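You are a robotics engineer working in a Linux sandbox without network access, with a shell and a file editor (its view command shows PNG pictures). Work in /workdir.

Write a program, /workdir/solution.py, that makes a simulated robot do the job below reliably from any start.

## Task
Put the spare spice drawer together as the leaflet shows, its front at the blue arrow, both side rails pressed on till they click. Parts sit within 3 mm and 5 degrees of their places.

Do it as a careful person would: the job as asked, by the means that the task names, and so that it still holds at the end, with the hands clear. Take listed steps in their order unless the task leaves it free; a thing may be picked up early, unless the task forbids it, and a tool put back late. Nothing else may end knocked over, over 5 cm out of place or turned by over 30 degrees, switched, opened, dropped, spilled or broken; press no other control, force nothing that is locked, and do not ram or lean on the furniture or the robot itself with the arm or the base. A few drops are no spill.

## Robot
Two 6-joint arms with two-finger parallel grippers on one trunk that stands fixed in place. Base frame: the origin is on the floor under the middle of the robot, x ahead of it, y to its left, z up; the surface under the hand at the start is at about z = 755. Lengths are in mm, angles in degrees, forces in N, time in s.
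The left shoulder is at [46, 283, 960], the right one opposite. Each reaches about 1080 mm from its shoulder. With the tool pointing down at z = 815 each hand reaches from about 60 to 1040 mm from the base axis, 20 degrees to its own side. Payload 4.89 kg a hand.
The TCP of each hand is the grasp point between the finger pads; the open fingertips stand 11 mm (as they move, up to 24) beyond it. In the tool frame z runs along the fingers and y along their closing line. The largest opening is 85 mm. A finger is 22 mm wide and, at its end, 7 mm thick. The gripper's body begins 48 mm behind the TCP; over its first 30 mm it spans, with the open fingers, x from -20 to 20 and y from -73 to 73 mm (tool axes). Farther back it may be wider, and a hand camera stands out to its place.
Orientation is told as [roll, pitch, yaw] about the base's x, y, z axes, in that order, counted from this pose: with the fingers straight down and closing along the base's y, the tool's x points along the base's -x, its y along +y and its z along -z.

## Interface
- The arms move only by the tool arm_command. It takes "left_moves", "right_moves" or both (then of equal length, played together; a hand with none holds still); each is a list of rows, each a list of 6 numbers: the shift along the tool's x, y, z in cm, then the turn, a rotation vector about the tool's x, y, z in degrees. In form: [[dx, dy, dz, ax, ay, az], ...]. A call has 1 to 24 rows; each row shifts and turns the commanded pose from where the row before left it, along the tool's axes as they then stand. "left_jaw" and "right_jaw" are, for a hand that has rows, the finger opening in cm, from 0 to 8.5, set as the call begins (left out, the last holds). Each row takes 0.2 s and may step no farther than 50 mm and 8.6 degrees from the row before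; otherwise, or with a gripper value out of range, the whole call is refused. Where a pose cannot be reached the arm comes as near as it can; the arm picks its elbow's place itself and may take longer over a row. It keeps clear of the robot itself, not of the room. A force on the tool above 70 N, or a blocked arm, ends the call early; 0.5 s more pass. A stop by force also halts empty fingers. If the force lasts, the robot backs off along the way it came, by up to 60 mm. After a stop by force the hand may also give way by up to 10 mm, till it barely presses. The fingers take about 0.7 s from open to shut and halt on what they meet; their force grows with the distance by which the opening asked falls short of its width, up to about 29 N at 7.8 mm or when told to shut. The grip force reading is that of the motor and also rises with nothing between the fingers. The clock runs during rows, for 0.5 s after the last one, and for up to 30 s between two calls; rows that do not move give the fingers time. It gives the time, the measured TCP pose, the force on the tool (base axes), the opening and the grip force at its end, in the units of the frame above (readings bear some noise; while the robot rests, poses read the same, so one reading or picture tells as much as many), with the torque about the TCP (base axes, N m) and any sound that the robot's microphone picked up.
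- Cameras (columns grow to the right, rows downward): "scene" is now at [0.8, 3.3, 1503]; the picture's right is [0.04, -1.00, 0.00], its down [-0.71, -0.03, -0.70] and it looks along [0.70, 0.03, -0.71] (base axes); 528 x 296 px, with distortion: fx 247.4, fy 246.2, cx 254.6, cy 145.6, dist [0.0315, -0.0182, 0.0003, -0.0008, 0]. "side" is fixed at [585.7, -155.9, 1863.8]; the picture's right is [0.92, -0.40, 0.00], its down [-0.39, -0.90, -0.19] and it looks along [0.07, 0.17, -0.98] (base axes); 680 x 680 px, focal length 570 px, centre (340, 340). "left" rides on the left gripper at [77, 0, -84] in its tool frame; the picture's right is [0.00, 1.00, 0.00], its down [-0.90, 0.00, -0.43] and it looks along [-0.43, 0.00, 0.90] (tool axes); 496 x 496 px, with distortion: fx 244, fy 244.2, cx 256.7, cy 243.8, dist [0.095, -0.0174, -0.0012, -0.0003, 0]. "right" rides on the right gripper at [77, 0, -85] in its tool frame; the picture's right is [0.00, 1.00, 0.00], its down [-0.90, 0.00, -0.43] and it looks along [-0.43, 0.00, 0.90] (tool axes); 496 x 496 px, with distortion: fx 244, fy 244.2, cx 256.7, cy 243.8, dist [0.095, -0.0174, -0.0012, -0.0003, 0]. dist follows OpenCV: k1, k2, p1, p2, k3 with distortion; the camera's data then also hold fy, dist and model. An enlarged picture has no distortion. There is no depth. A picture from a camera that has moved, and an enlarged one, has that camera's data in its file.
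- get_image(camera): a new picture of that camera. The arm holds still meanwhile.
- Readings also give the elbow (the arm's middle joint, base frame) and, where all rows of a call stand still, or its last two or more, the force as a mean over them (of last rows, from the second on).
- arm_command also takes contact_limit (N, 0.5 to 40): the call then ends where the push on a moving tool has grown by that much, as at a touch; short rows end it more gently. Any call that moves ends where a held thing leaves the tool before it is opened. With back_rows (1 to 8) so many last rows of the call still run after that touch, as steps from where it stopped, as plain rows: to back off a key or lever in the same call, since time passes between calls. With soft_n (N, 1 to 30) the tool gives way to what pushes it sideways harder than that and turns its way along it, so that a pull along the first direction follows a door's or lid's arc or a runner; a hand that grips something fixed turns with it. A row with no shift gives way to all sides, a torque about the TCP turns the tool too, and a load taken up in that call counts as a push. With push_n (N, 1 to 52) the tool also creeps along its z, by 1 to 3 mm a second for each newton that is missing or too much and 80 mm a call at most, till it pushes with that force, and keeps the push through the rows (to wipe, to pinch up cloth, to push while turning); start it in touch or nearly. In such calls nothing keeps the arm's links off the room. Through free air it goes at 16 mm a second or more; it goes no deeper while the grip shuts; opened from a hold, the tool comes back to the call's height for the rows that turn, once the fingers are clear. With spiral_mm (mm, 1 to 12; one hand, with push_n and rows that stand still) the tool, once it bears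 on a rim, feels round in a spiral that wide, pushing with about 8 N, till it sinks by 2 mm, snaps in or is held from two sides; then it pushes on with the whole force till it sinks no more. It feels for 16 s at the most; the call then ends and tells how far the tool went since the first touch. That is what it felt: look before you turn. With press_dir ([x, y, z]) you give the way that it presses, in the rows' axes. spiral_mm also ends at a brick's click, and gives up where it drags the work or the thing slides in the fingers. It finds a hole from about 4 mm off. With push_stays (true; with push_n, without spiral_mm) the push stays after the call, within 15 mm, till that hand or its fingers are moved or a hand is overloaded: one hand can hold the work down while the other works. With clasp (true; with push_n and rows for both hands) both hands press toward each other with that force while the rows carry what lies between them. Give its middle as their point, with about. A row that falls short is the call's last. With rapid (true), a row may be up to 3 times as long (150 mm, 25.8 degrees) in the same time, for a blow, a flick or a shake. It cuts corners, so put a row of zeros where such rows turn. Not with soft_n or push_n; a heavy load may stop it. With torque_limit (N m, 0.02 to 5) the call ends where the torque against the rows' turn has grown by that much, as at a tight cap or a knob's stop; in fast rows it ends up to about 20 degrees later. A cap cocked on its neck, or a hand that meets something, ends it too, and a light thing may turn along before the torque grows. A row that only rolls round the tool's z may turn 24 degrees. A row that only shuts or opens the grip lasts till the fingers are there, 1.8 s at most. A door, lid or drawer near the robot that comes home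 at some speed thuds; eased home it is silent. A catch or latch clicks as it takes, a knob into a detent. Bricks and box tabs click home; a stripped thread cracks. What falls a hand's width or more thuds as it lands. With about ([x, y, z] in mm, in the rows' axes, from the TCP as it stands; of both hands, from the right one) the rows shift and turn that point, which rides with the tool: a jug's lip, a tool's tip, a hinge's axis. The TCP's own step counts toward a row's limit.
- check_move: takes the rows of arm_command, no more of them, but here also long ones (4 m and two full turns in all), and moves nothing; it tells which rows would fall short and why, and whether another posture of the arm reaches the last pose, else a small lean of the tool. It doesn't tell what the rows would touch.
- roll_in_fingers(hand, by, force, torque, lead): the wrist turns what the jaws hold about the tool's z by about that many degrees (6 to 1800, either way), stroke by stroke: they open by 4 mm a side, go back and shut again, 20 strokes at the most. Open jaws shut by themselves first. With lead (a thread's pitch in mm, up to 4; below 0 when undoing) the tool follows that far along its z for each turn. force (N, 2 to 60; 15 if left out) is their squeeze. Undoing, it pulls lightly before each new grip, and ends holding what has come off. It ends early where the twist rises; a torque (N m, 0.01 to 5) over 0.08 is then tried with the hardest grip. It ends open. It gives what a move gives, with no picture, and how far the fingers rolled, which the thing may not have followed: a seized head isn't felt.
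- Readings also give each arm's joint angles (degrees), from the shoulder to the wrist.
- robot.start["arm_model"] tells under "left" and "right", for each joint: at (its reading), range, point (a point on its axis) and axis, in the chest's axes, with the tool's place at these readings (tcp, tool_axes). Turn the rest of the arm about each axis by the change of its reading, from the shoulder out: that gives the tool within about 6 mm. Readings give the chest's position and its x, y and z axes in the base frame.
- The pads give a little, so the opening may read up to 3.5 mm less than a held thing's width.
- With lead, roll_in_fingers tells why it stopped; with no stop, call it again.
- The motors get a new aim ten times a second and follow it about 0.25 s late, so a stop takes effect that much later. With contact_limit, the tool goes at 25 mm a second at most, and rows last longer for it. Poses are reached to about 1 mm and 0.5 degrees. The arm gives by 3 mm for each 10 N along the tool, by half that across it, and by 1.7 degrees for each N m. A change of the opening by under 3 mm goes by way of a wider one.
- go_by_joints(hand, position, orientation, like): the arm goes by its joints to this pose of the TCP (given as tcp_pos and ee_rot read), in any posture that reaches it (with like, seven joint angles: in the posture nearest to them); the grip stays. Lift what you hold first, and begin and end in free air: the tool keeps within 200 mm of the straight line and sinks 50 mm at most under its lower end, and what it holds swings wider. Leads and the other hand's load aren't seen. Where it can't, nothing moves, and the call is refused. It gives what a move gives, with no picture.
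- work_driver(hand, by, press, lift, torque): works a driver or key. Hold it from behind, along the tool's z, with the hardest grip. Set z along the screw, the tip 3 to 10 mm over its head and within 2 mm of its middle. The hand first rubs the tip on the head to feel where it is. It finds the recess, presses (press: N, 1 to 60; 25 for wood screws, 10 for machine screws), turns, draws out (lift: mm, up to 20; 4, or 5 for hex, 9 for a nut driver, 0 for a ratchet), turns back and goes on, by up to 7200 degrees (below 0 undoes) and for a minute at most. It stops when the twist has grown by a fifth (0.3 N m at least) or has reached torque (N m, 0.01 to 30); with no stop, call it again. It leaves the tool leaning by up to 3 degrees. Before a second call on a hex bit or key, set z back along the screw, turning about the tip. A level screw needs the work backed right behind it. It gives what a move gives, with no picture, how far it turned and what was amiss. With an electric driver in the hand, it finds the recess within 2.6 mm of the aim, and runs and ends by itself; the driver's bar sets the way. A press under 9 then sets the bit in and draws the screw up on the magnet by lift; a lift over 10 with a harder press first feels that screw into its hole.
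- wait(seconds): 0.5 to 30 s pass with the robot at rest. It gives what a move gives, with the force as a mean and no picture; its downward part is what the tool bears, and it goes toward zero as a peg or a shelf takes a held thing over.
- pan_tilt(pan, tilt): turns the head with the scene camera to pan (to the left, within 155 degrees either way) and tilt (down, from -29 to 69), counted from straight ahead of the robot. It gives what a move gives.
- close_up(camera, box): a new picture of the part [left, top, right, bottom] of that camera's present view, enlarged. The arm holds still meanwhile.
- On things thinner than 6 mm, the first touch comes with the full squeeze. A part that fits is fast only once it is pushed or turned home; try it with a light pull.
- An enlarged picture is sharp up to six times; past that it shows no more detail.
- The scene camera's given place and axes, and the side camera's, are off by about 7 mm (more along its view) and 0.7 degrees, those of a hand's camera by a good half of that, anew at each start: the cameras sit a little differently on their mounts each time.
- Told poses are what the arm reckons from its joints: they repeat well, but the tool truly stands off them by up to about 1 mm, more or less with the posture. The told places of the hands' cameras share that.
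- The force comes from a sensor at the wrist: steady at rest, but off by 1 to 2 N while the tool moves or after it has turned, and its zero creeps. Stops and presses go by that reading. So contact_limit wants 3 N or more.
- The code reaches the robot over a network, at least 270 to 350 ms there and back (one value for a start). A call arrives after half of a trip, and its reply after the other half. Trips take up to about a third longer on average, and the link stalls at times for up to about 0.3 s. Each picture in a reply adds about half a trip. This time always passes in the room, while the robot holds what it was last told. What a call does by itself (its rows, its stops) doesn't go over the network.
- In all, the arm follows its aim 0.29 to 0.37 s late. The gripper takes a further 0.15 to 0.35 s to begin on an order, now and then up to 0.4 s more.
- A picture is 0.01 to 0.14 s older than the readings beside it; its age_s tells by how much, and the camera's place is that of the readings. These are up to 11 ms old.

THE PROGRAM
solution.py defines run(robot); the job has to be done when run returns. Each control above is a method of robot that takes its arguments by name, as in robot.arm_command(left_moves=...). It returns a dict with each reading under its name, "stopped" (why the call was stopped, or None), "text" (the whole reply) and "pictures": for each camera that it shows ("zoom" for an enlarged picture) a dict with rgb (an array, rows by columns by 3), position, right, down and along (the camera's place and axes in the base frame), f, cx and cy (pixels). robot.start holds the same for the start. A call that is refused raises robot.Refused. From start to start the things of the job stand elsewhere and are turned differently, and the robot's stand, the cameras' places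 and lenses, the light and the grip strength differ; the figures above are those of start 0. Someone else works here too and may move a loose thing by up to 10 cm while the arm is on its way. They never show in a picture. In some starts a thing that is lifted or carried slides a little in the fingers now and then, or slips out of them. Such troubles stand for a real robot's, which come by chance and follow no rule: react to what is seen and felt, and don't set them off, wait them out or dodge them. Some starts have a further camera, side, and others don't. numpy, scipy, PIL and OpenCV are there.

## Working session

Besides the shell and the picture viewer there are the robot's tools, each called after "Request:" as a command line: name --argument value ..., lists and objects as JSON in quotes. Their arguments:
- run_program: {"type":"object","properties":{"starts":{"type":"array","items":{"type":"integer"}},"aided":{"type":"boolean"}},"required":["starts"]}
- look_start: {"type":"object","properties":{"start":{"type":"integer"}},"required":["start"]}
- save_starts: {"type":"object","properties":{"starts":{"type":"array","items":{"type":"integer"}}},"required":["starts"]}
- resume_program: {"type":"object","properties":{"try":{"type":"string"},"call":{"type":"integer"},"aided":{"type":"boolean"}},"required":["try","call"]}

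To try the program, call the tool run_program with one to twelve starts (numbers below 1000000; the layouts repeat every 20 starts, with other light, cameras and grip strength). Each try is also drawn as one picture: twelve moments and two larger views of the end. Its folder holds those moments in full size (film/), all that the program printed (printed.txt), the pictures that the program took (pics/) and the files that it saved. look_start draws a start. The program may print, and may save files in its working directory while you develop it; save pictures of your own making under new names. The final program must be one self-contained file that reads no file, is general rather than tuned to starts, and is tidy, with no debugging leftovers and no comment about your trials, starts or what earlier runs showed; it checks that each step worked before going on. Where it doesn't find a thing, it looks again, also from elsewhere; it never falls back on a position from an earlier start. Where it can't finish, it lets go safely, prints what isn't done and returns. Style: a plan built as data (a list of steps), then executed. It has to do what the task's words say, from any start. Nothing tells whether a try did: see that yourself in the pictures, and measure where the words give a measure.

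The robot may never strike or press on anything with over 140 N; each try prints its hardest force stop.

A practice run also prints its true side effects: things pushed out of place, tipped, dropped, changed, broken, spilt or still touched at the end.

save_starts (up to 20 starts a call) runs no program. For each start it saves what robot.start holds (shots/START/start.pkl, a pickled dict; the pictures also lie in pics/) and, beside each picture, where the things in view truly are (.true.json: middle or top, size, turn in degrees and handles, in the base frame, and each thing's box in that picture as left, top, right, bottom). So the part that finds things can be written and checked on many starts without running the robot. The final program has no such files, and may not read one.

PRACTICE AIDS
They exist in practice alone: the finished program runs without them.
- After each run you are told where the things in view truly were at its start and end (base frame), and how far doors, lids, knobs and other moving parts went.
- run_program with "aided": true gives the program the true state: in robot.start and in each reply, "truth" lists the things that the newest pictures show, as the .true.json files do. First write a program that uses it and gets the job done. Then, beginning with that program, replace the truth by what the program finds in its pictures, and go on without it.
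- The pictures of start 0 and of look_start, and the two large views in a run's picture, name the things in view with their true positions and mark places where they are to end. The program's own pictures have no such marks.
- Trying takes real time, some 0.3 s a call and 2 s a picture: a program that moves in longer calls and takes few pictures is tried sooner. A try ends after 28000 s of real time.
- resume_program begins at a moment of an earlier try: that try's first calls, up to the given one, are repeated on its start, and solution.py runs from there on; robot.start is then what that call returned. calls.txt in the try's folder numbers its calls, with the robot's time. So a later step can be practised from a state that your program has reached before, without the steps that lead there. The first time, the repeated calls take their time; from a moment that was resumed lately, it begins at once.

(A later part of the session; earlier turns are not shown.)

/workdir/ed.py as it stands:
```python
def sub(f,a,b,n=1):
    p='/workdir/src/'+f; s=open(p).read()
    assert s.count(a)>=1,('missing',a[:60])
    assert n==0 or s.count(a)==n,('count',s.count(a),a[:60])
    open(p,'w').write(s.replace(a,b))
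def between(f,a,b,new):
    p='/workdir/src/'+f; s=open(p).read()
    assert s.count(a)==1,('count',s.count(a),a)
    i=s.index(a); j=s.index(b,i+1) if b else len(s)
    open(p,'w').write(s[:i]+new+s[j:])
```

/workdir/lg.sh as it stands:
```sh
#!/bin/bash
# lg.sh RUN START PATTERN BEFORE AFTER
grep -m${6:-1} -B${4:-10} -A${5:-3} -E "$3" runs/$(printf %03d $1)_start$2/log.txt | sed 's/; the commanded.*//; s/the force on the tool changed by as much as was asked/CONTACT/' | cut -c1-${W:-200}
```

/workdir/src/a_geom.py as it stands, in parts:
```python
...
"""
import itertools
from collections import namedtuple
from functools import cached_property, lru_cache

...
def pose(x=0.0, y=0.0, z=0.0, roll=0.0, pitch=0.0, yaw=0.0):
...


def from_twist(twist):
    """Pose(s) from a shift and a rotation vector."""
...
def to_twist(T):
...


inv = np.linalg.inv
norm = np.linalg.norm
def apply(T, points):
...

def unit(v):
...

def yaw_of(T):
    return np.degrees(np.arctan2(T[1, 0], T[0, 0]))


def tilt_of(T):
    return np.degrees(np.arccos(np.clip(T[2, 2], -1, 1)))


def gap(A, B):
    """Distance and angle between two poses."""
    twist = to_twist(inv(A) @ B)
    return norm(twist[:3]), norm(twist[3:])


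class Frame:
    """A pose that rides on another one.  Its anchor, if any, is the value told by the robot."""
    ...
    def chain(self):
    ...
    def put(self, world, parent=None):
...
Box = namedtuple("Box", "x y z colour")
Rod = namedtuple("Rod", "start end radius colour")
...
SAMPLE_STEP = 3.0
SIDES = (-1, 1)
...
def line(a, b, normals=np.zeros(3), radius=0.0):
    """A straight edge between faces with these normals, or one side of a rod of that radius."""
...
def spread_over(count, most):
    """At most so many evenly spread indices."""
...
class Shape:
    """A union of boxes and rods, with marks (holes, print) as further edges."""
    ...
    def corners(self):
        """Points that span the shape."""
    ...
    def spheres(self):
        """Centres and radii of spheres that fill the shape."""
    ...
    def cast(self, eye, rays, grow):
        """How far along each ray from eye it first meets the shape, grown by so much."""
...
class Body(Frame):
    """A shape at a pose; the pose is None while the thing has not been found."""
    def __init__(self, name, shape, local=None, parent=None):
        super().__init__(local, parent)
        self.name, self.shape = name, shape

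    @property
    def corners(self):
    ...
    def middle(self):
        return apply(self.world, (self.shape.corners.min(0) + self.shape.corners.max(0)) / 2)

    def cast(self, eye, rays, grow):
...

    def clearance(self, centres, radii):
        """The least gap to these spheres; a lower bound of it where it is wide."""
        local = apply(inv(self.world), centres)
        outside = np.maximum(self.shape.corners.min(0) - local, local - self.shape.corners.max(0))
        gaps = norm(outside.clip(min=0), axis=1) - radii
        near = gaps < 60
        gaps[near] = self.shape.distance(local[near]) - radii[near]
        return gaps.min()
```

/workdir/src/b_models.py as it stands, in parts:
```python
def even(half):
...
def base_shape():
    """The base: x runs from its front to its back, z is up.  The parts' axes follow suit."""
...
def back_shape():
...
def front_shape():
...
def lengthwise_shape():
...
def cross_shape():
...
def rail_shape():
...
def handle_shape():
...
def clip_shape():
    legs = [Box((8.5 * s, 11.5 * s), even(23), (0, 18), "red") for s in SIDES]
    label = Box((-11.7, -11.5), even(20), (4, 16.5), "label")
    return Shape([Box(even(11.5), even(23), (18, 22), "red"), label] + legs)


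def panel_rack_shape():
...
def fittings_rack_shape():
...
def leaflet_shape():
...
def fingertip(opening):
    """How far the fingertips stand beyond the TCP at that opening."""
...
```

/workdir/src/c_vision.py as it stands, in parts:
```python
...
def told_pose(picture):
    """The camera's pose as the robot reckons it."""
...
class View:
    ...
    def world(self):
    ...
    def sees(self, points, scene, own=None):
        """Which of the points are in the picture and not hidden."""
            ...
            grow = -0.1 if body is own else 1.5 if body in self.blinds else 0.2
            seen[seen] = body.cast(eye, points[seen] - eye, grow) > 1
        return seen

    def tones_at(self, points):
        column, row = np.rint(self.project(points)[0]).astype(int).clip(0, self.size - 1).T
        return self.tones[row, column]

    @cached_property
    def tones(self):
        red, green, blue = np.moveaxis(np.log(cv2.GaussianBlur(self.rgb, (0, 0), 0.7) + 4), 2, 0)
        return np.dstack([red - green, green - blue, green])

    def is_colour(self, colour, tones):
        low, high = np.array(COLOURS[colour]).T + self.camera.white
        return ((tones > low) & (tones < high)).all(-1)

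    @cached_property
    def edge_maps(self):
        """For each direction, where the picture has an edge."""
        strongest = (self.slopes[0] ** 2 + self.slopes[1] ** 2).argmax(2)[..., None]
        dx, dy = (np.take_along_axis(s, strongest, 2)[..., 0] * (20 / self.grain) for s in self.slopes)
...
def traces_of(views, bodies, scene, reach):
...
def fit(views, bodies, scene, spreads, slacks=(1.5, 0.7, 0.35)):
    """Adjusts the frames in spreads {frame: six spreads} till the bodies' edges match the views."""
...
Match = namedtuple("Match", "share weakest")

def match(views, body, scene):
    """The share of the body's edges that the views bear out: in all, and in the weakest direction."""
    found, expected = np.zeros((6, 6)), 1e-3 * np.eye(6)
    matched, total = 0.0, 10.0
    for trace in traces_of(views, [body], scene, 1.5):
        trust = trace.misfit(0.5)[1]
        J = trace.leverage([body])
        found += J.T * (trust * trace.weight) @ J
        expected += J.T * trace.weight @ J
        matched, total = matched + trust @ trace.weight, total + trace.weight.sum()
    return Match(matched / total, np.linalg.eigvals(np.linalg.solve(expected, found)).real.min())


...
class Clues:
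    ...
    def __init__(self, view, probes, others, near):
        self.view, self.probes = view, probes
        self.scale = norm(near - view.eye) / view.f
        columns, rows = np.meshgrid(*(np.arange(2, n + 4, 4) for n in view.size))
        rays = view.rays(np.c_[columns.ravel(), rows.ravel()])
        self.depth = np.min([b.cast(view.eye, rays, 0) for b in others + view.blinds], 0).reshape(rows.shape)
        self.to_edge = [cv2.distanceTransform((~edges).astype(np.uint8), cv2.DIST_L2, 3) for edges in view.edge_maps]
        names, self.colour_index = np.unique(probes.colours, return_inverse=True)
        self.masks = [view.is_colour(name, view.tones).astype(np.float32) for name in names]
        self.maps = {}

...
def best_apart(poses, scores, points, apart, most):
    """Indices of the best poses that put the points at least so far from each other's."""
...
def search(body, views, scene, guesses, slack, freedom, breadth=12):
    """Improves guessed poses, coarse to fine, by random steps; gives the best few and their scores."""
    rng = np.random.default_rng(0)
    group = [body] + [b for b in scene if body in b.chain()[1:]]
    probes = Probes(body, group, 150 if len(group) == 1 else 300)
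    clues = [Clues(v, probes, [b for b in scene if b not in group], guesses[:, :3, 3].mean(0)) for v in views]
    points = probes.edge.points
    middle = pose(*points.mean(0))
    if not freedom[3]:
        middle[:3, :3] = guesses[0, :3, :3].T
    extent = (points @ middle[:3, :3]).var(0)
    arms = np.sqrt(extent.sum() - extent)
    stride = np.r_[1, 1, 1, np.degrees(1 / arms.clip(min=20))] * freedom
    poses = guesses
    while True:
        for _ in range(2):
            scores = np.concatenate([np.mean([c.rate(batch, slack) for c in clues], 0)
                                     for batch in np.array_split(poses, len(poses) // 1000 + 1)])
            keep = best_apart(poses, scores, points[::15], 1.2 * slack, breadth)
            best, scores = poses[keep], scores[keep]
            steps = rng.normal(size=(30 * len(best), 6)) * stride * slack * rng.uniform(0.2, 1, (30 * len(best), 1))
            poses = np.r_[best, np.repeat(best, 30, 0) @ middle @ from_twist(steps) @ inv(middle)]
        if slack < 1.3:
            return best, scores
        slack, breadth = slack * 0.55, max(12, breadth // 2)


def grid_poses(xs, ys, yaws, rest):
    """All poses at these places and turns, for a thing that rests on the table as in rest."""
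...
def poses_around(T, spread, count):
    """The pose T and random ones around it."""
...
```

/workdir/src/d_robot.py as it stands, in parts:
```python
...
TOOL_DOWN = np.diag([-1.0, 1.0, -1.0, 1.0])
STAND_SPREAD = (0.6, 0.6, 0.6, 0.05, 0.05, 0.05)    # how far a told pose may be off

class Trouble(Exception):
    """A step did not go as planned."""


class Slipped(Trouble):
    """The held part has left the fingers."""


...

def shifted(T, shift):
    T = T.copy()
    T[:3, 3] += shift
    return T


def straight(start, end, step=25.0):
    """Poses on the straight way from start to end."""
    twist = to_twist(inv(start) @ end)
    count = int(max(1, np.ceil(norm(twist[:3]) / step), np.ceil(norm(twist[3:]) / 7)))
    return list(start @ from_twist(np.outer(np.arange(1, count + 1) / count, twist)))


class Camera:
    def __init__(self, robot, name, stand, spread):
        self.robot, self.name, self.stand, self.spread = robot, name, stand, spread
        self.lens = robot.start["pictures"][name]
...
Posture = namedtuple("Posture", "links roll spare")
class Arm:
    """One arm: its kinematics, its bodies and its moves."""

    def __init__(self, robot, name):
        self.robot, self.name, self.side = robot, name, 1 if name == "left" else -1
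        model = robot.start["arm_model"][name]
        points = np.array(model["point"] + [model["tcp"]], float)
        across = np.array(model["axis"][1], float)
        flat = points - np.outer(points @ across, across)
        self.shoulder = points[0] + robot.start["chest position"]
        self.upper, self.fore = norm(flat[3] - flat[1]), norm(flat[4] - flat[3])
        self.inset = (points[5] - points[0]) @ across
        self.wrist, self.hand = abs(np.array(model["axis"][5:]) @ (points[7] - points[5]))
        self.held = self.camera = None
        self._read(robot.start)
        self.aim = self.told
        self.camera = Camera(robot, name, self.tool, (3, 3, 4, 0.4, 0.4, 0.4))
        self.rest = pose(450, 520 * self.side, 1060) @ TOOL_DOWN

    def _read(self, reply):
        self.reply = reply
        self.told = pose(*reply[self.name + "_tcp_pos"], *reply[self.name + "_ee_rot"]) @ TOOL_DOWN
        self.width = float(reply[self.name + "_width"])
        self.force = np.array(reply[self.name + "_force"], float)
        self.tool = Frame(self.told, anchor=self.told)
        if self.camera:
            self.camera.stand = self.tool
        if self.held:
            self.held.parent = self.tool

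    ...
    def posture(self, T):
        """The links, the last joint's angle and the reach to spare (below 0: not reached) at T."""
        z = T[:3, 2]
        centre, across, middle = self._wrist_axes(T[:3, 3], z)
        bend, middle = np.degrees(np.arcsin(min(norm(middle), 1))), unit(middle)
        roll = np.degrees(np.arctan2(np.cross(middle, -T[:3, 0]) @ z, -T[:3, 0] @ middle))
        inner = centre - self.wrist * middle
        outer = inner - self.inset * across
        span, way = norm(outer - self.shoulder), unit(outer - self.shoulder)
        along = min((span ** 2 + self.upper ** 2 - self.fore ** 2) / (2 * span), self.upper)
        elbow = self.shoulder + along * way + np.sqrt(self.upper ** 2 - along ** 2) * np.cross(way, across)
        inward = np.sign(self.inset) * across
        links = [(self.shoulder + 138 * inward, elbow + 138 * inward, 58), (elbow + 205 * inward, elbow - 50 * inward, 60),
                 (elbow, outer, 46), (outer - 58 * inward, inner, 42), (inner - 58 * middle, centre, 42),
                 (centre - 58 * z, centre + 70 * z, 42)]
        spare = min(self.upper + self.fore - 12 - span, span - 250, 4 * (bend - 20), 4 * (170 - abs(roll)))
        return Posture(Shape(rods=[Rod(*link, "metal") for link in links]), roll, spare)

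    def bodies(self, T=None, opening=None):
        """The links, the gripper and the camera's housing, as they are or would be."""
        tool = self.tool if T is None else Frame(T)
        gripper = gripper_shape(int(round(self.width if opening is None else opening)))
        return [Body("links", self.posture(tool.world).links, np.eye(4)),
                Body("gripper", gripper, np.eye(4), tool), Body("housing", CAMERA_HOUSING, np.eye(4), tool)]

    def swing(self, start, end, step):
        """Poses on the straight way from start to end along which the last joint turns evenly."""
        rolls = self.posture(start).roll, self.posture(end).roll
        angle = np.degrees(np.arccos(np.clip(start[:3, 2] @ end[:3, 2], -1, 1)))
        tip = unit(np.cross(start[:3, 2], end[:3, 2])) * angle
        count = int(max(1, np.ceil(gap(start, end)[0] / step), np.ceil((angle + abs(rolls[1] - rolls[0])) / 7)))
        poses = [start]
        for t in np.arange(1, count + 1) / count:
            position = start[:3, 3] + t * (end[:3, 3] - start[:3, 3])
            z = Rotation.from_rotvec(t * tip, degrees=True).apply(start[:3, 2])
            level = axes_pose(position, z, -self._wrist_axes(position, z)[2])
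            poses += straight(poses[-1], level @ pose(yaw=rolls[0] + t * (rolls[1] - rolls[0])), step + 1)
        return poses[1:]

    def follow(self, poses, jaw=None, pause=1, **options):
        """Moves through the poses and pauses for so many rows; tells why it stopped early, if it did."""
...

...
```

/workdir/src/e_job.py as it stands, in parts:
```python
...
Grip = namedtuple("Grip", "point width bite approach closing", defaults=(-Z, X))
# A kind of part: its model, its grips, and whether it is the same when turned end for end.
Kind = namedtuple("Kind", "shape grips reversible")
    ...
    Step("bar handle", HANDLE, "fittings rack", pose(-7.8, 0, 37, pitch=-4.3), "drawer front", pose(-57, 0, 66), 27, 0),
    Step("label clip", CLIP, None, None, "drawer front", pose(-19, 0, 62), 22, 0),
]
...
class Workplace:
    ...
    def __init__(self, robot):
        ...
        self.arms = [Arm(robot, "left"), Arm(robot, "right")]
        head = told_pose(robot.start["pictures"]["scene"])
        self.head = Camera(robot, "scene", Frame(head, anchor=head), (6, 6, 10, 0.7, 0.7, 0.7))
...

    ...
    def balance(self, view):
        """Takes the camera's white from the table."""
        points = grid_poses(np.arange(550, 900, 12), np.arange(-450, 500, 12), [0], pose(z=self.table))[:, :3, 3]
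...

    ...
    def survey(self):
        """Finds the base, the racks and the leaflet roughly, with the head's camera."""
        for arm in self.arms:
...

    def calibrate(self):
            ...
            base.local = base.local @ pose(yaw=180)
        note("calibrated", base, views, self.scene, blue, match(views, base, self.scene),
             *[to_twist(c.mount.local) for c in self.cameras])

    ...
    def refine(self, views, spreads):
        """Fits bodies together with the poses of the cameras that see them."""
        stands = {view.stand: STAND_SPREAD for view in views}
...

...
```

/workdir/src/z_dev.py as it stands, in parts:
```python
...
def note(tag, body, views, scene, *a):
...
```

View /workdir/v/a.png

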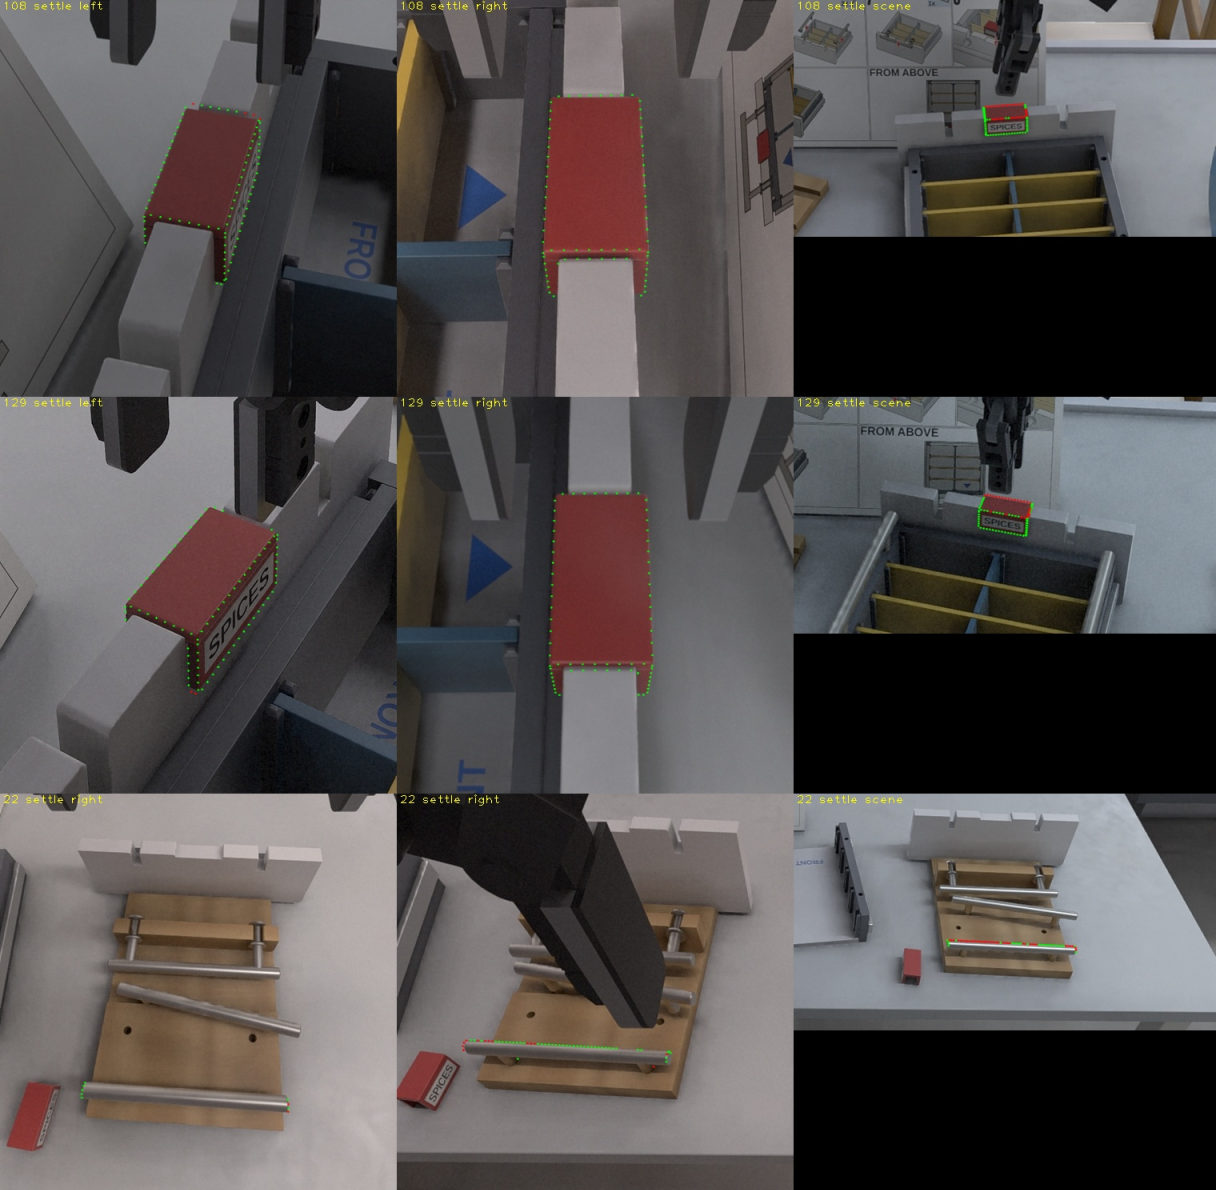

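```bash
cd /workdir && mkdir -p old && cp -r src old/src_v1 && rm src/e_job.py
cat > src/e_parts.py <<'EOF'
# ---------------------------------------------------------------------------------- the parts

# A grip: the tool's pose in the part's frame, the part's width between the pads, and how poor it is.
Grip = namedtuple("Grip", "tool width cost")
# A kind of part: its model and grips, the middle of its top, whether it is the same when turned end
# for end, and whether it is gripped by a round bar.
Kind = namedtuple("Kind", "shape grips top reversible round")
# A part: its rack and place there, what it goes on and where, how far it slides down to get there,
# and whether it clicks.
Item = namedtuple("Item", "name kind rack slot host seat travel clicks", defaults=(False,))
LEANS = (0, -12, 12, -24, 24, -36, 36, -48, 48)


def grips_at(point, approach, closing, width, depth, cost):
    """Grips whose fingertips reach so far past a point of the surface, at every lean about the closing line."""
    grips = []
    for flip, lean in itertools.product(SIDES, LEANS):
        T = axes_pose(point + approach * depth / 2, approach, flip * np.cross(closing, approach)) @ pose(pitch=lean)
        bite = (depth / 2 - 10 * abs(np.sin(np.radians(lean)))) / np.cos(np.radians(lean))
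        grips.append(Grip(T @ pose(z=bite - fingertip(width)), width, cost + abs(lean) * 4 / max(depth, 4)))
    return grips


def block_grips(spans, closing, depths, places, cost=0):
    """Grips across a block: from its ends, and from its long sides at these places along it."""
    middle, size = np.mean(spans, 1), np.ptp(spans, 1)
    grips = []
    for approach, (rank, depth) in itertools.product((X, Y, Z, -X, -Y, -Z), enumerate(depths)):
        if approach @ closing == 0:
            for y in (0,) if approach[1] else sorted({s * place for place in places for s in SIDES}):
                point = middle - approach * size / 2 + Y * y
                grips += grips_at(point, approach, closing, size @ closing, depth, cost + 12 * rank + abs(point[1]) / 2)
    return grips


def divider_grips(half):
    spans = even(2.5), even(half), (0, 46)
    return block_grips(spans, X, (28, 14), (0, 22, 62)) + block_grips(spans, Z, (12, 4.2, 3), (22, 62), 10)


BAR_GRIPS = block_grips((even(6), even(84.5), even(6)), X, (22, 16, 11, 9.5), (0, 20, 38))
BACK = Kind(back_shape(), block_grips(((-9, 4), even(7), (0, 58)), X, (32,), (0,))
            + block_grips((even(4), even(97.5), (0, 58)), X, (28, 14), (26, 62))
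            + block_grips((even(4), even(97.5), (0, 58)), Z, (14, 7, 5), (26, 62), 10), (0, 0, 58), False, False)
FRONT = Kind(front_shape(), block_grips(((-27, -11), even(122), (-7, 80)), X, (27, 14), (0, 43, 85))
             + block_grips(((-11, 4), even(88), (0, 48)), Z, (12,), (0, 43, 70), 10), (-19, 0, 80), False, False)
LENGTHWISE = Kind(lengthwise_shape(), divider_grips(85.5), (0, 0, 46), True, False)
CROSS = Kind(cross_shape(), divider_grips(97.5), (0, 0, 46), True, False)
RAIL = Kind(rail_shape(), BAR_GRIPS, (0, 0, 6), True, True)
HANDLE = Kind(handle_shape(), BAR_GRIPS, (0, 0, 6), False, True)
CLIP = Kind(clip_shape(), [grip for closing, cost in ((X, 0), (Y, 5), (Z, 10))
                           for grip in block_grips((even(11.5), even(23), (0, 22)), closing, (18, 10), (0, 12)[:1 if closing[1] else 2], cost)],
            (0, 0, 22), True, False)

# The parts in the leaflet's order.
ITEMS = [
    Item("back panel", BACK, "panel rack", pose(110.5, 0, 6), "base", pose(90, 0, 8), 50),
    Item("drawer front", FRONT, "fittings rack", pose(115.5, 0, 13), "base", pose(-90.5, 0, 8), 57),
    Item("lengthwise divider", LENGTHWISE, "panel rack", pose(55, 0, 6), "base", pose(0, 0, 8, yaw=90), 58),
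    Item("rear cross divider", CROSS, "panel rack", pose(-110, 0, 6), "base", pose(43, 0, 8), 50),
    Item("middle cross divider", CROSS, "panel rack", pose(-55, 0, 6), "base", pose(0, 0, 8), 50),
    Item("front cross divider", CROSS, "panel rack", pose(0, 0, 6), "base", pose(-43, 0, 8), 50),
    Item("left side rail", RAIL, "fittings rack", pose(-115, 0, 37), "base", pose(0, 104, 78, yaw=90), 9, True),
    Item("right side rail", RAIL, "fittings rack", pose(-65, 0, 37), "base", pose(0, -104, 78, yaw=90), 9, True),
    Item("bar handle", HANDLE, "fittings rack", pose(-7.5, 0, 37, pitch=-4), "drawer front", pose(-57, 0, 65.5), 27),
    Item("label clip", CLIP, None, None, "drawer front", pose(-19, 0, 62), 22),
]
BLUE_ARROW = np.array([-64.0, -48.0, 8.0])      # on the base's floor, next to the front


EOF
python3 - <<'EOF'
from ed import *
sub('e_parts.py','''CLIP = Kind(clip_shape(), [grip for closing, cost in ((X, 0), (Y, 5), (Z, 10))
                           for grip in block_grips((even(11.5), even(23), (0, 22)), closing, (18, 10), (0, 12)[:1 if closing[1] else 2], cost)],
            (0, 0, 22), True, False)
''','''CLIP = Kind(clip_shape(), clip_grips(), (0, 0, 22), END_FOR_END, False)
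''')
between('e_parts.py','BAR_GRIPS = ','CLIP = ','''def back_grips():
    spans = even(4), even(97.5), (0, 58)
    return (grips_at(np.array([-2.5, 0, 58]), -Z, X, 13, 32, 0) + block_grips(spans, X, (28, 14), (26, 62))
            + block_grips(spans, Z, (14, 7, 5), (26, 62), 10))


def front_grips():
    return (block_grips(((-27, -11), even(122), (-7, 80)), X, (27, 14), (0, 43, 85))
            + block_grips(((-11, 4), even(88), (0, 48)), Z, (12,), (0, 43, 70), 10))


def bar_grips():
    return block_grips((even(6), even(84.5), even(6)), X, (22, 16, 11, 9.5), (0, 20, 38))


def clip_grips():
    spans = even(11.5), even(23), (0, 22)
    return (block_grips(spans, X, (18, 10), (0, 12)) + block_grips(spans, Y, (18, 10), (0,), 5)
            + block_grips(spans, Z, (18, 10), (0, 12), 10))


BACK = Kind(back_shape(), back_grips(), (0, 0, 58), ONE_WAY, False)
FRONT = Kind(front_shape(), front_grips(), (-19, 0, 80), ONE_WAY, False)
LENGTHWISE = Kind(lengthwise_shape(), divider_grips(85.5), (0, 0, 46), END_FOR_END, False)
CROSS = Kind(cross_shape(), divider_grips(97.5), (0, 0, 46), END_FOR_END, False)
RAIL = Kind(rail_shape(), bar_grips(), (0, 0, 6), END_FOR_END, True)
HANDLE = Kind(handle_shape(), bar_grips(), (0, 0, 6), UPSIDE_DOWN, True)
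''')
between('e_parts.py','# A kind of part','# A part: its rack','''# A kind of part: its model and grips, the middle of its top, the turns that leave it the same, and
# whether it is gripped by a round bar.
Kind = namedtuple("Kind", "shape grips top alike round")
''')
sub('e_parts.py','''LEANS = (''','''ONE_WAY, END_FOR_END, UPSIDE_DOWN = [pose()], [pose(), pose(yaw=180)], [pose(), pose(roll=180)]
LEANS = (''')
sub('b_models.py','''    label = Box((-11.7, -11.5), even(20), (4, 16.5), "label")
    return Shape([Box(even(11.5), even(23), (18, 22), "red"), label] + legs)''','''    labels = [Box((11.5 * s, 11.7 * s), even(20), (4, 16.5), "label") for s in SIDES]
    return Shape([Box(even(11.5), even(23), (18, 22), "red")] + labels + legs)''')

# ---- geometry
sub('a_geom.py','''        self.name, self.shape = name, shape

''','''        self.name, self.shape, self.last_seen = name, shape, None

    def lose(self, near):
        self.local, self.parent, self.last_seen = None, None, near

''')
sub('a_geom.py','''        return apply(self.world, (self.shape.corners.min(0) + self.shape.corners.max(0)) / 2)''','''        return apply(self.world, self.shape.bounds.mean(0))''')
sub('a_geom.py','''        outside = np.maximum(self.shape.corners.min(0) - local, local - self.shape.corners.max(0))
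        gaps = norm(outside.clip(min=0), axis=1) - radii
        near = gaps < 60
        gaps[near] = self.shape.distance(local[near]) - radii[near]
        return gaps.min()''','''        low, high = self.shape.bounds
        gaps = norm(np.maximum(low - local, local - high).clip(min=0), axis=1) - radii
        near = gaps < 60
        if near.any():
            gaps[near] = self.shape.distance(local[near]) - radii[near]
        return gaps''')
sub('a_geom.py','''    def clearance(self, centres, radii):
        """The least gap to these spheres; a lower bound of it where it is wide."""''','''    def gaps(self, centres, radii):
        """The gaps to these spheres; lower bounds of them where they are wide."""''')
sub('a_geom.py','''    @cached_property
    def edges(self):''','''    @cached_property
    def bounds(self):
        return np.array([self.corners.min(0), self.corners.max(0)])

    @cached_property
    def edges(self):''')
sub('a_geom.py','''def gap(A, B):''','''def shifted(T, shift):
    T = T.copy()
    T[:3, 3] += shift
    return T


def axes_pose(position, z, x):
    """The pose with that z axis and an x axis as near to x as can be."""
    T = np.eye(4)
    z = unit(z)
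    x = unit(x - z * (x @ z))
    T[:3] = np.array([x, np.cross(z, x), z, position]).T
    return T


def gap(A, B):''')
between('d_robot.py','class Slipped','def straight','')
sub('a_geom.py','''def yaw_of(T):
    return np.degrees(np.arctan2(T[1, 0], T[0, 0]))


def tilt_of(T):
    return np.degrees(np.arccos(np.clip(T[2, 2], -1, 1)))
''','''def angle_between(a, b):
    return np.degrees(np.arccos(np.clip(a @ b, -1, 1)))
''')

# ---- vision
sub('c_vision.py','''def match(views, body, scene):
    """The share of the body's edges that the views bear out: in all, and in the weakest direction."""''','''def with_riders(body, scene):
    return [body] + [other for other in scene if body in other.chain()[1:]]


def match(views, body, scene):
    """The share of the body's edges that the views bear out: in all, and in the weakest direction."""''')
sub('c_vision.py','for trace in traces_of(views, [body], scene, 1.5):','for trace in traces_of(views, with_riders(body, scene), scene, 1.5):')
sub('c_vision.py','group = [body] + [b for b in scene if body in b.chain()[1:]]','group = with_riders(body, scene)')
sub('c_vision.py','''        self.to_edge = [cv2.distanceTransform((~edges).astype(np.uint8), cv2.DIST_L2, 3) for edges in view.edge_maps]
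''','''        explained = np.zeros(view.size[::-1], np.uint8)
        for trace in traces_of([view], others, others, 0):
            half = trace.normals[:, ::-1] * [1, -1] * SAMPLE_STEP / 2 / trace.scale[:, None]
            strokes = np.rint(np.stack([trace.pixels - half, trace.pixels + half], 1)).astype(np.int32)
            cv2.polylines(explained, strokes, False, 1, 2)
        self.to_edge = [cv2.distanceTransform(explained | ~edges, cv2.DIST_L2, 3) for edges in view.edge_maps]
''')

# ---- robot
sub('d_robot.py','''

class Trouble''','''PLAY = np.array([0.7, 0.7, 0.7, 0.3, 0.3, 0.3])     # how far a told pose may lie from the commanded one


class Trouble''')
sub('d_robot.py','''    def __init__(self, robot, name):
        self.robot, self.name, self.side = robot, name, 1 if name == "left" else -1''','''    def __init__(self, robot, name, sounds):
        self.robot, self.name, self.sounds, self.side = robot, name, sounds, 1 if name == "left" else -1''')
sub('d_robot.py','''        self.reply = reply
''','''        self.sounds += re.findall("[a-z]+", str(reply.get("heard", "")))
''')
sub('d_robot.py','''        self.force = np.array(reply[self.name + "_force"], float)
''','')
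sub('a_geom.py','import itertools\n','import itertools\nimport re\n')
sub('d_robot.py','return Posture(Shape(rods=[Rod(*link, "metal") for link in links]), roll, spare)','return Posture([Rod(*link, "metal") for link in links], roll, spare)')
sub('d_robot.py','Body("links", self.posture(tool.world).links, np.eye(4))','Body("links", Shape(rods=self.posture(tool.world).links), np.eye(4))')
sub('d_robot.py','angle = np.degrees(np.arccos(np.clip(start[:3, 2] @ end[:3, 2], -1, 1)))','angle = angle_between(start[:3, 2], end[:3, 2])')
between('d_robot.py','    def follow(',None,'''    def follow(self, poses, jaw=None, pause=2, **options):
        """Moves through the poses and pauses for so many rows; tells why it stopped early, if it did."""
        poses = list(poses) + [poses[-1] if len(poses) else self.aim] * pause
        if jaw is not None:
            options[self.name + "_jaw"] = float(np.clip(jaw, 0, 85)) / 10
        for first in range(0, len(poses), 24):
            chunk, start = poses[first:first + 24], self.aim
            rows = [(to_twist(inv(a) @ b) * [0.1, 0.1, 0.1, 1, 1, 1]).tolist() for a, b in zip([start] + chunk, chunk)]
            reply = self.robot.arm_command(**{self.name + "_moves": rows}, **options)
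            self._read(reply)
            distance, angle = gap(chunk[-1], self.told)
            stopped = reply["stopped"] or ("the %s arm fell short" % self.name if distance > 12 or angle > 5 else None)
            self.aim = self.told if stopped else chunk[-1]
            if self.held and self.width < 1:
                back = (start - self.told)[:3, 3]
                self.held.lose(self.held.middle + unit(back) * min(norm(back), 60))
                self.held = None
                raise Trouble("the part has left the %s hand" % self.name)
            if stopped:
                return stopped
        if pause > 1:
            error = to_twist(inv(self.aim) @ self.told)
            self.aim = self.aim @ from_twist(error - error.clip(-PLAY, PLAY))
        return None

    def move(self, poses, **options):
        """Moves through free air; any early stop is trouble."""
        stopped = self.follow(poses, **options)
        if stopped:
            raise Trouble(stopped)

    def go(self, goal, step=15.0, **options):
        self.move(straight(self.aim, goal, step), **options)

    def feel(self, goal, force):
        """Moves slowly toward goal till it touches with that force; tells how far short it ended."""
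        self.follow(straight(self.aim, goal, 4), pause=1, contact_limit=force)
        return gap(self.told, goal)[0]

    def aim_for(self, T):
        """What to command so that the tool truly comes to T, by the latest pictures."""
        return self.told @ inv(self.tool.world) @ T

    def set_jaw(self, opening):
        self.follow([], jaw=opening, pause=4)


''')
EOF
cat > src/f_place.py <<'EOF'
# ---------------------------------------------------------------------------------- moving about

CARRY_HEIGHT = 108      # parts are carried so far above the table, clear of the drawer's front


def spheres_of(bodies):
    return (np.vstack([apply(b.world, b.shape.spheres[0]) for b in bodies]),
            np.concatenate([b.shape.spheres[1] for b in bodies]))


def apart(movers, others):
    """The least gap between two sets of bodies."""
    centres, radii = spheres_of(movers)
    return min(body.gaps(centres, radii).min() for body in others)


class Workplace:
    """The robot, what it knows of the things on the table, and how it keeps clear of them."""

    def __init__(self, robot):
        self.robot, self.sounds = robot, []
        self.arms = [Arm(robot, name, self.sounds) for name in ("left", "right")]
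        self.table = Body("table", Shape([Box((300, 1400), even(900), (-50, 0), "white")]), pose(z=755))
        shapes = {"base": base_shape(), "panel rack": panel_rack_shape(),
                  "fittings rack": fittings_rack_shape(), "leaflet": leaflet_shape()}
        shapes.update({item.name: item.kind.shape for item in ITEMS})
        self.things = {name: Body(name, shape) for name, shape in shapes.items()}
        self.base, self.leaflet = self.things["base"], self.things["leaflet"]
        self.racks = [self.things["panel rack"], self.things["fittings rack"]]

    @property
    def level(self):
        """The height of the table's top."""
        return self.table.local[2, 3]

    @property
    def scene(self):
        """The things whose poses are known."""
        return [thing for thing in self.things.values() if all(f.local is not None for f in thing.chain())]

    @property
    def holder(self):
        return next((arm for arm in self.arms if arm.held), None)

    def other(self, arm):
        return self.arms[arm is self.arms[0]]

    def clearance(self, movers, but=None):
        """The least gap between the movers and the table or the things on it."""
        return apart(movers, [thing for thing in self.scene if thing is not but] + [self.table])

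    def loaded(self, arm, T, opening=None):
        """The arm's bodies at T with the part that it holds."""
        load = [Body("load", arm.held.shape, T @ arm.held.local)] if arm.held else []
        return arm.bodies(T, opening) + load

    def carried(self, shape, T):
        """The pose T of a part, raised to the height at which it is carried."""
        return shifted(T, Z * max(0, self.level + CARRY_HEIGHT - apply(T, shape.corners)[:, 2].min()))

    def way(self, arm, goal, opening):
        """Poses from the arm's aim to goal that keep clear of everything, or None."""
        start, step, other = arm.aim, 30 if arm.held else 45, self.other(arm).bodies()

        def room(T):
            movers = self.loaded(arm, T, opening)
            return np.array([self.clearance(movers, arm.held), 0.6 * apart(movers, other)])

        def lifted(T, z):
            return shifted(T, Z * max(0, z - T[2, 3]))

        def passable(T):
            wanted = np.min([least + gap(end, T)[0] / 6 for end, least in ends], 0).clip(max=20)
            return arm.posture(T).spare > least_spare and (room(T) >= wanted).all()

        ends = [(T, room(T).clip(max=20) - 2) for T in (start, goal)]
        least_spare = min(0, arm.posture(start).spare) - 6
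        if ends[1][1].min() < -2:
            return None
        heights = max(start[2, 3], goal[2, 3]) + np.array([0, 25, 50, 80, 140])
        routes = [[goal]] + [[lifted(start, z), lifted(goal, z), goal] for z in heights]
        routes += [[lifted(start, z), arm.rest, lifted(goal, z), goal] for z in self.level + np.array([120, 250])]
        backs = [T @ pose(z=-80) for T in (start, goal)]
        routes += [[*backs, goal], [backs[0], arm.rest, backs[1], goal]]
        for route in routes:
            poses = [start]
            for T in route:
                if max(gap(poses[-1], T)) > 0.01:
                    poses += arm.swing(poses[-1], T, step)
            if all(passable(T) for a, b in zip(poses, poses[1:]) for T in straight(a, b, 16)):
                return poses[1:]
        return None

    def travel(self, arm, goal, jaw=None):
        """Takes the hand to goal through free air; the other arm makes way if need be."""
        other, opening = self.other(arm), arm.width if jaw is None else jaw
        poses = self.way(arm, goal, opening)
        if poses is None and gap(other.aim, other.rest)[0] > 5:
            aside = self.way(other, other.rest, other.width)
            if aside:
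                other.move(aside)
                poses = self.way(arm, goal, opening)
        if poses is None:
            raise Trouble("the %s arm finds no clear way" % arm.name)
        arm.move(poses, jaw=jaw)

    def viewpoint(self, arm, target, heading, dip, distance, avoid=()):
        """A clear pose from which the hand's camera looks at target, about as wished; else its rest."""
        obstacles = list(avoid) or self.other(arm).bodies(self.other(arm).rest)
        changes = sorted(itertools.product((0, -20, 20, -40, 40, -70, 70), (0, 15, -12, 30, -30), (0, 60, 130, 220)),
                         key=lambda c: abs(c[0]) + 1.5 * abs(c[1]) + c[2] / 3)
        for turn, steeper, farther in changes:
            sight = pose(pitch=dip + steeper, yaw=heading + turn)
            T = sight @ pose(pitch=-78) @ TOOL_DOWN
            T[:3, 3] = target - sight[:3, 0] * (distance + farther) - T[:3, :3] @ arm.camera.offset[:3, 3]
            if arm.posture(T).spare > 5:
                movers = arm.bodies(T, 85)
                if T[2, 3] > self.level + 150 and self.clearance(movers) > 30 and apart(movers, obstacles) > 55:
                    return T
        return arm.rest

    def back_off(self):
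        """Draws both hands up out of the work."""
        for arm in sorted(self.arms, key=lambda arm: arm is self.holder):
            if arm.held:
                arm.go(self.carried(arm.held.shape, arm.aim @ arm.held.local) @ inv(arm.held.local), 8)
            elif arm.aim[2, 3] < self.level + 140 or self.clearance(arm.bodies()) < 15:
                arm.go(arm.aim @ pose(z=-50))
                arm.go(shifted(arm.aim, Z * max(0, self.level + 160 - arm.aim[2, 3])))

    def park(self):
        self.back_off()
        for arm in sorted(self.arms, key=lambda arm: arm is self.holder):
            if max(gap(arm.aim, arm.rest)) > 5:
                self.travel(arm, arm.rest, None if arm.held else 85)


EOF
cat > src/g_see.py <<'EOF'
# ---------------------------------------------------------------------------------- finding things

ON_TABLE = np.array([1, 1, 0, 0, 0, 1.0])
ANY_WAY = np.ones(6)
SEARCH_RADIUS = 130
TABLE_AREA = np.array(list(itertools.product((400, 1050), (-560, 620), (755, 875))))
TABLE_TILES = np.array(list(itertools.product((570, 830), (-390, -130, 130, 390), [775])))


def good(found):
    return found.share > 0.45 and found.weakest > 0.2


def sure(found):
    return found.share > 0.65 and found.weakest > 0.5


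class Lookout(Workplace):
    """Finds the things and keeps track of them."""

    def __init__(self, robot):
        super().__init__(robot)
        head = told_pose(robot.start["pictures"]["scene"])
        self.head = Camera(robot, "scene", Frame(head, anchor=head), (6, 6, 10, 0.7, 0.7, 0.7))
        self.cameras = [arm.camera for arm in self.arms] + [self.head]
        self.angles = itertools.cycle([(35, 65), (70, 50), (0, 85), (10, 45)])

    def shoot(self, points, margin, cameras=None):
        views = []
        for camera in cameras or self.cameras:
            blinds = [b for arm in self.arms for b in arm.bodies()[:2 if camera is arm.camera else 3]]
            views.append(camera.shoot(points, blinds, margin))
        if not any(views):
            raise Trouble("no camera has the place in view")
        return [view for view in views if view]

    def look_at(self, spot, radius):
        """Pictures of a spot from the head and the free hands, from other angles each time."""
        heading, dip = next(self.angles)
        views = self.shoot(spot[None], radius, [self.head])
        avoid = self.holder.bodies() if self.holder else ()
        for arm in sorted(self.arms, key=lambda arm: -arm.side * spot[1]):
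            if not arm.held:
                self.travel(arm, self.viewpoint(arm, spot, -heading * arm.side, dip, 330, avoid), 85)
                views += self.shoot(spot[None], radius, [arm.camera]) if gap(arm.aim, arm.rest)[0] > 5 else []
                avoid = arm.bodies()
        return views

    def balance(self, view):
        """Takes the camera's white from the table."""
        points = grid_poses(np.arange(550, 900, 12), np.arange(-450, 500, 12), [0], self.table.local)[:, :3, 3]
        tones = view.tones_at(points[view.sees(points, self.scene)])
        if len(tones) > 20:
            view.camera.white = np.median(tones[tones[:, 2] >= np.percentile(tones[:, 2], 30)], 0)

    # ---- matching

    def freedom(self, body):
        return ON_TABLE if body is self.base or body in self.racks else ANY_WAY

    def try_pose(self, body, views, T):
        """Fits the body to the views from the pose T; tells how well it matches."""
        body.put(T, body.parent)
        group = with_riders(body, self.scene)
        fit(views, group, self.scene, {body: 3 * self.freedom(body) + 0.002}, (1.2, 0.6))
        centres, radii = spheres_of([body])
        inside = np.min([t.gaps(centres, 0 * radii) for t in self.scene + [self.table] if t not in group], 0) < -1
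        return match(views, body, self.scene) if inside.mean() < 0.25 else Match(0, 0)

    def settle(self, body, views, guesses, slack, breadth=12):
        """Puts the body at the best pose that the guesses lead to, if that matches well; tells if it does."""
        before = body.world
        results = [(self.try_pose(body, views, guesses[0]), body.world)]
        if not sure(results[0][0]):
            poses = search(body, views, self.scene, guesses, slack, self.freedom(body), breadth)
            results += [(self.try_pose(body, views, T), body.world) for T in poses[:breadth // 6]]
        found, T = max(results, key=lambda result: result[0].share + result[0].weakest / 3)
        body.put(T, body.parent)
        note("settle", body, views, self.scene, good(found), *[r[0] for r in results])
        if not good(found):
            body.put(before, body.parent)
        return good(found)

    def confirm(self, body, views, spread=3):
        """Tells whether the body is about where it is thought to be, and corrects its pose."""
        guesses = poses_around(body.world, spread * self.freedom(body) * [1, 1, 0.6, 0.4, 0.7, 0.4], 250 * spread)
        return self.settle(body, views, guesses, max(2, spread / 2))

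    def see_in_hand(self, arm, views):
        """Tells whether the held part is seen in the fingers, and corrects its pose there."""
        part, pads = arm.held, arm.tool.world @ pose(z=12)
        guesses = poses_around(pads, (9, 1, 12, 1.5, 10, 1.5), 5000) @ inv(pads) @ part.world
        return self.settle(part, views, guesses, 4, 24)

    def refine(self, views, spreads):
        """Fits bodies together with the poses of the cameras that see them."""
        stands = {view.stand: STAND_SPREAD for view in views}
        fit(views, list(spreads), self.scene, {**spreads, **stands}, (0.8, 0.35))

    # ---- searching

    def resting_poses(self, part, spot):
        """Poses in which the part could lie about the spot, on the table or on other things."""
        cell, half = 4, SEARCH_RADIUS + 140
        steps = np.arange(-half, half + 1, cell)
        ground = grid_poses(spot[0] + steps, spot[1] + steps, [0], self.table.local)[:, :3, 3]
        eye = spot + 1e5 * Z
        drop = np.min([thing.cast(eye, ground - eye, -1) for thing in self.scene if thing is not part], 0).clip(max=1)
        relief = (eye[2] + drop * (self.level - eye[2])).reshape(len(steps), -1)
        places = np.array(list(itertools.product(np.linspace(-SEARCH_RADIUS, SEARCH_RADIUS, 19), repeat=2)))
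        centres, radii = (field[spread_over(len(field), 80)] for field in part.shape.spheres)
        stances = [pose(pitch=pitch) for pitch in range(0, 360, 45)]
        if np.ptp(part.shape.bounds[:, 1]) < 60:
            stances.append(pose(roll=90))
        poses = []
        for stance, yaw in itertools.product(stances, range(0, 360, 10)):
            tipped = np.array([pose(roll=tip, yaw=yaw) for tip in (0, -7, 7, -15, 15, -24, 24, -36, 36)])
            tipped = tipped @ stance @ pose(*-part.shape.bounds.mean(0))
            points = np.array([apply(T, centres) for T in tipped])[:, None]
            cells = np.rint((points[..., :2] + places[:, None] + half) / cell).astype(int)
            heights = (relief[cells[..., 1], cells[..., 0]] + radii - points[..., 2]).max(2)
            lowest = tipped[heights.argmin(0)]
            lowest[:, :3, 3] += np.c_[places + spot[:2], heights.min(0)]
            poses.append(lowest[heights.min(0) < self.level + 120])
        return np.concatenate(poses)

    def discover(self, body, views, spot):
        """Searches the views for a thing that has moved, about the spot; tells whether it is there."""
        if self.freedom(body) is ON_TABLE:
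            steps = np.linspace(-SEARCH_RADIUS, SEARCH_RADIUS, 19)
            rest = shifted(body.world, body.world[:3, 3] * [-1, -1, 0])
            return self.settle(body, views, grid_poses(spot[0] + steps, spot[1] + steps, range(-63, 64, 7), rest), 9, 40)
        guesses, near = self.resting_poses(body, spot), body.middle if body in self.scene else body.last_seen
        body.put(guesses[0])
        if self.settle(body, views, guesses, 8, 160):
            views = views + self.shoot(body.corners, 25)
            if self.confirm(body, views):
                self.refine(views, {body: 2 * ANY_WAY})
                return True
        body.lose(near)
        return False

    def find(self, body):
        """Looks for a thing where it was last seen, twice, and then all over the table."""
        near = body.middle if body in self.scene else body.last_seen
        near = np.r_[near[:2], self.level + 25]
        for spot in [near, near] + sorted(TABLE_TILES, key=lambda tile: norm(tile - near)):
            views = self.look_at(spot, SEARCH_RADIUS + 70)
            if (body in self.scene and self.confirm(body, views)) or self.discover(body, views, spot):
                return
        raise Trouble("the %s is nowhere to be seen" % body.name)

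    # ---- the first look

    def survey(self):
        """Finds the base, the racks and the leaflet roughly, with the head's camera."""
        for arm in self.arms:
            high = shifted(arm.aim, Z * max(0, arm.rest[2, 3] - arm.aim[2, 3]))
            arm.move(straight(arm.aim, high, 45) + arm.swing(high, arm.rest, 45), jaw=85)
        for thing in self.things.values():
            thing.lose(TABLE_AREA.mean(0))
        for item in ITEMS:
            if item.rack:
                self.things[item.name].local, self.things[item.name].parent = item.slot, self.things[item.rack]
        views = self.shoot(TABLE_AREA, 15, [self.head])
        self.balance(views[0])
        flat, leaning, xs = self.table.local, pose(z=self.level + 5, pitch=30), np.arange(460, 930, 20)
        for body, guesses in ((self.racks[0], grid_poses(xs, range(60, 560, 20), range(-50, 51, 10), flat)),
                              (self.racks[1], grid_poses(xs, range(-540, -60, 20), range(-50, 51, 10), flat)),
                              (self.base, grid_poses(xs, range(-200, 260, 20), range(-90, 90, 10), flat)),
                              (self.leaflet, grid_poses(xs + 180, range(-100, 460, 20), range(-18, 19, 6), leaning))):
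            body.put(guesses[0])
            body.put(search(body, views, self.scene, guesses, 12, ON_TABLE, 40)[0])
            note("table", body, views, self.scene)

    def calibration_view(self, camera):
        """A picture of the base, with the camera's pose shifted so that the base's rough pose fits it."""
        base, rough = self.base, self.base.local
        view = self.shoot(base.corners, 35, [camera])[0]
        self.balance(view)
        guesses = poses_around(rough, (12, 12, 3, 0, 0, 2), 1500)
        base.local = search(base, [view], self.scene, guesses, 5, np.array([1, 1, 1, 0.1, 0.1, 1]))[0]
        fit([view], [base], self.scene, {base: (20, 20, 20, 1, 1, 3)}, (2, 1.5, 1, 0.5))
        note("calib", base, [view], self.scene, match([view], base, self.scene))
        seen = good(match([view], base, self.scene))
        view.stand = Frame(rough @ inv(base.local) @ view.stand.local, anchor=view.stand.anchor)
        base.local = rough
        return [view] if seen else []

    def find_base(self):
        """Finds the base and its front, and from several looks at it how the cameras truly sit."""
        self.survey()
        base, views = self.base, self.calibration_view(self.head)
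        for arm, (heading, dip) in itertools.product(self.arms, ((15, 50), (-20, 88), (-75, 48))):
            self.travel(arm, self.viewpoint(arm, base.middle, heading * arm.side, dip, 330))
            views += self.calibration_view(arm.camera)
        if len(views) < 6 or views[0].camera is not self.head:
            raise Trouble("the base is not seen clearly")
        spreads = {base: (30, 30, 2, 0.003, 0.003, 5)}
        spreads.update({view.stand: STAND_SPREAD for view in views})
        spreads.update({view.camera.mount: view.camera.spread for view in views})
        fit(views, [base], self.scene, spreads)
        ends = [base.local, base.local @ pose(yaw=180)]
        blue = [sum(view.is_colour("blue", view.tones_at(apply(T, [BLUE_ARROW]))).sum() for view in views) for T in ends]
        base.local = ends[np.argmax(blue)]
        note("calibrated", base, views, self.scene, blue, match(views, base, self.scene),
             max(gap(view.stand.anchor, view.stand.local)[0] for view in views), *[to_twist(c.mount.local) for c in self.cameras])
        if not good(match(views, base, self.scene)) or max(gap(v.stand.anchor, v.stand.local)[0] for v in views) > 3.5:
            raise Trouble("the looks at the base do not agree")
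        if np.ptp(blue) < 2:
            raise Trouble("the blue arrow is not seen")
        self.table.local = pose(z=base.local[2, 3])
        for rack in self.racks:
            rack.local[2, 3] = self.level

    def inspect_rack(self, name):
        """Finds a rack and the parts on it exactly."""
        rack = self.things[name]
        arm = self.arms[self.racks.index(rack)]
        self.travel(arm, self.viewpoint(arm, rack.middle, 0, 72, 380))
        views = self.shoot(rack.corners, 70, [arm.camera])
        self.travel(arm, arm.rest)
        views += self.shoot(rack.corners, 70, [arm.camera, self.head])
        if not self.confirm(rack, views, 10):
            self.find(rack)
            raise Trouble("the %s was not at its place" % name)
        parts = [self.things[item.name] for item in ITEMS if item.rack == name]
        for part in [part for part in parts if part not in self.scene or not self.confirm(part, views)]:
            if not self.discover(part, views, rack.middle):
                self.find(part)

    def find_clip(self):
        """Finds the clip among the red spots in the head's picture, or else by looking around."""
        clip = self.things["label clip"]
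        view = self.shoot(TABLE_AREA, 15, [self.head])[0]
        _, _, stats, middles = cv2.connectedComponentsWithStats(view.is_colour("red", view.tones).astype(np.uint8))
        rays = view.rays(middles)
        depths = (self.level + 15 - view.eye[2]) / rays[:, 2]
        spots, areas = view.eye + rays * depths[:, None], stats[:, cv2.CC_STAT_AREA] * (depths / view.f) ** 2
        likely = (((spots > TABLE_AREA.min(0)) & (spots < TABLE_AREA.max(0))).all(1)
                  & (areas > 100) & (areas < 2500) & view.sees(spots, [self.leaflet]))
        if likely.any():
            spot, steps = spots[np.argmax(areas * likely)], np.arange(-12, 13, 4)
            guesses = grid_poses(spot[0] + steps, spot[1] + steps, range(0, 180, 12), self.table.local)
            clip.put(guesses[0])
            if self.settle(clip, self.shoot(spot[None], 60), guesses, 4, 24):
                return
            clip.lose(spot)
        self.find(clip)


EOF
python3 - <<'EOF'
from ed import *
sub('c_vision.py','gives the best few and their scores.','gives the best few.')
sub('c_vision.py','''            keep = best_apart(poses, scores, points[::15], 1.2 * slack, breadth)
            best, scores = poses[keep], scores[keep]
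''','''            best = poses[best_apart(poses, scores, points[::15], 1.2 * slack, breadth)]
''')
sub('c_vision.py','return best, scores','return best')
EOF
```

```text
(no output)
```

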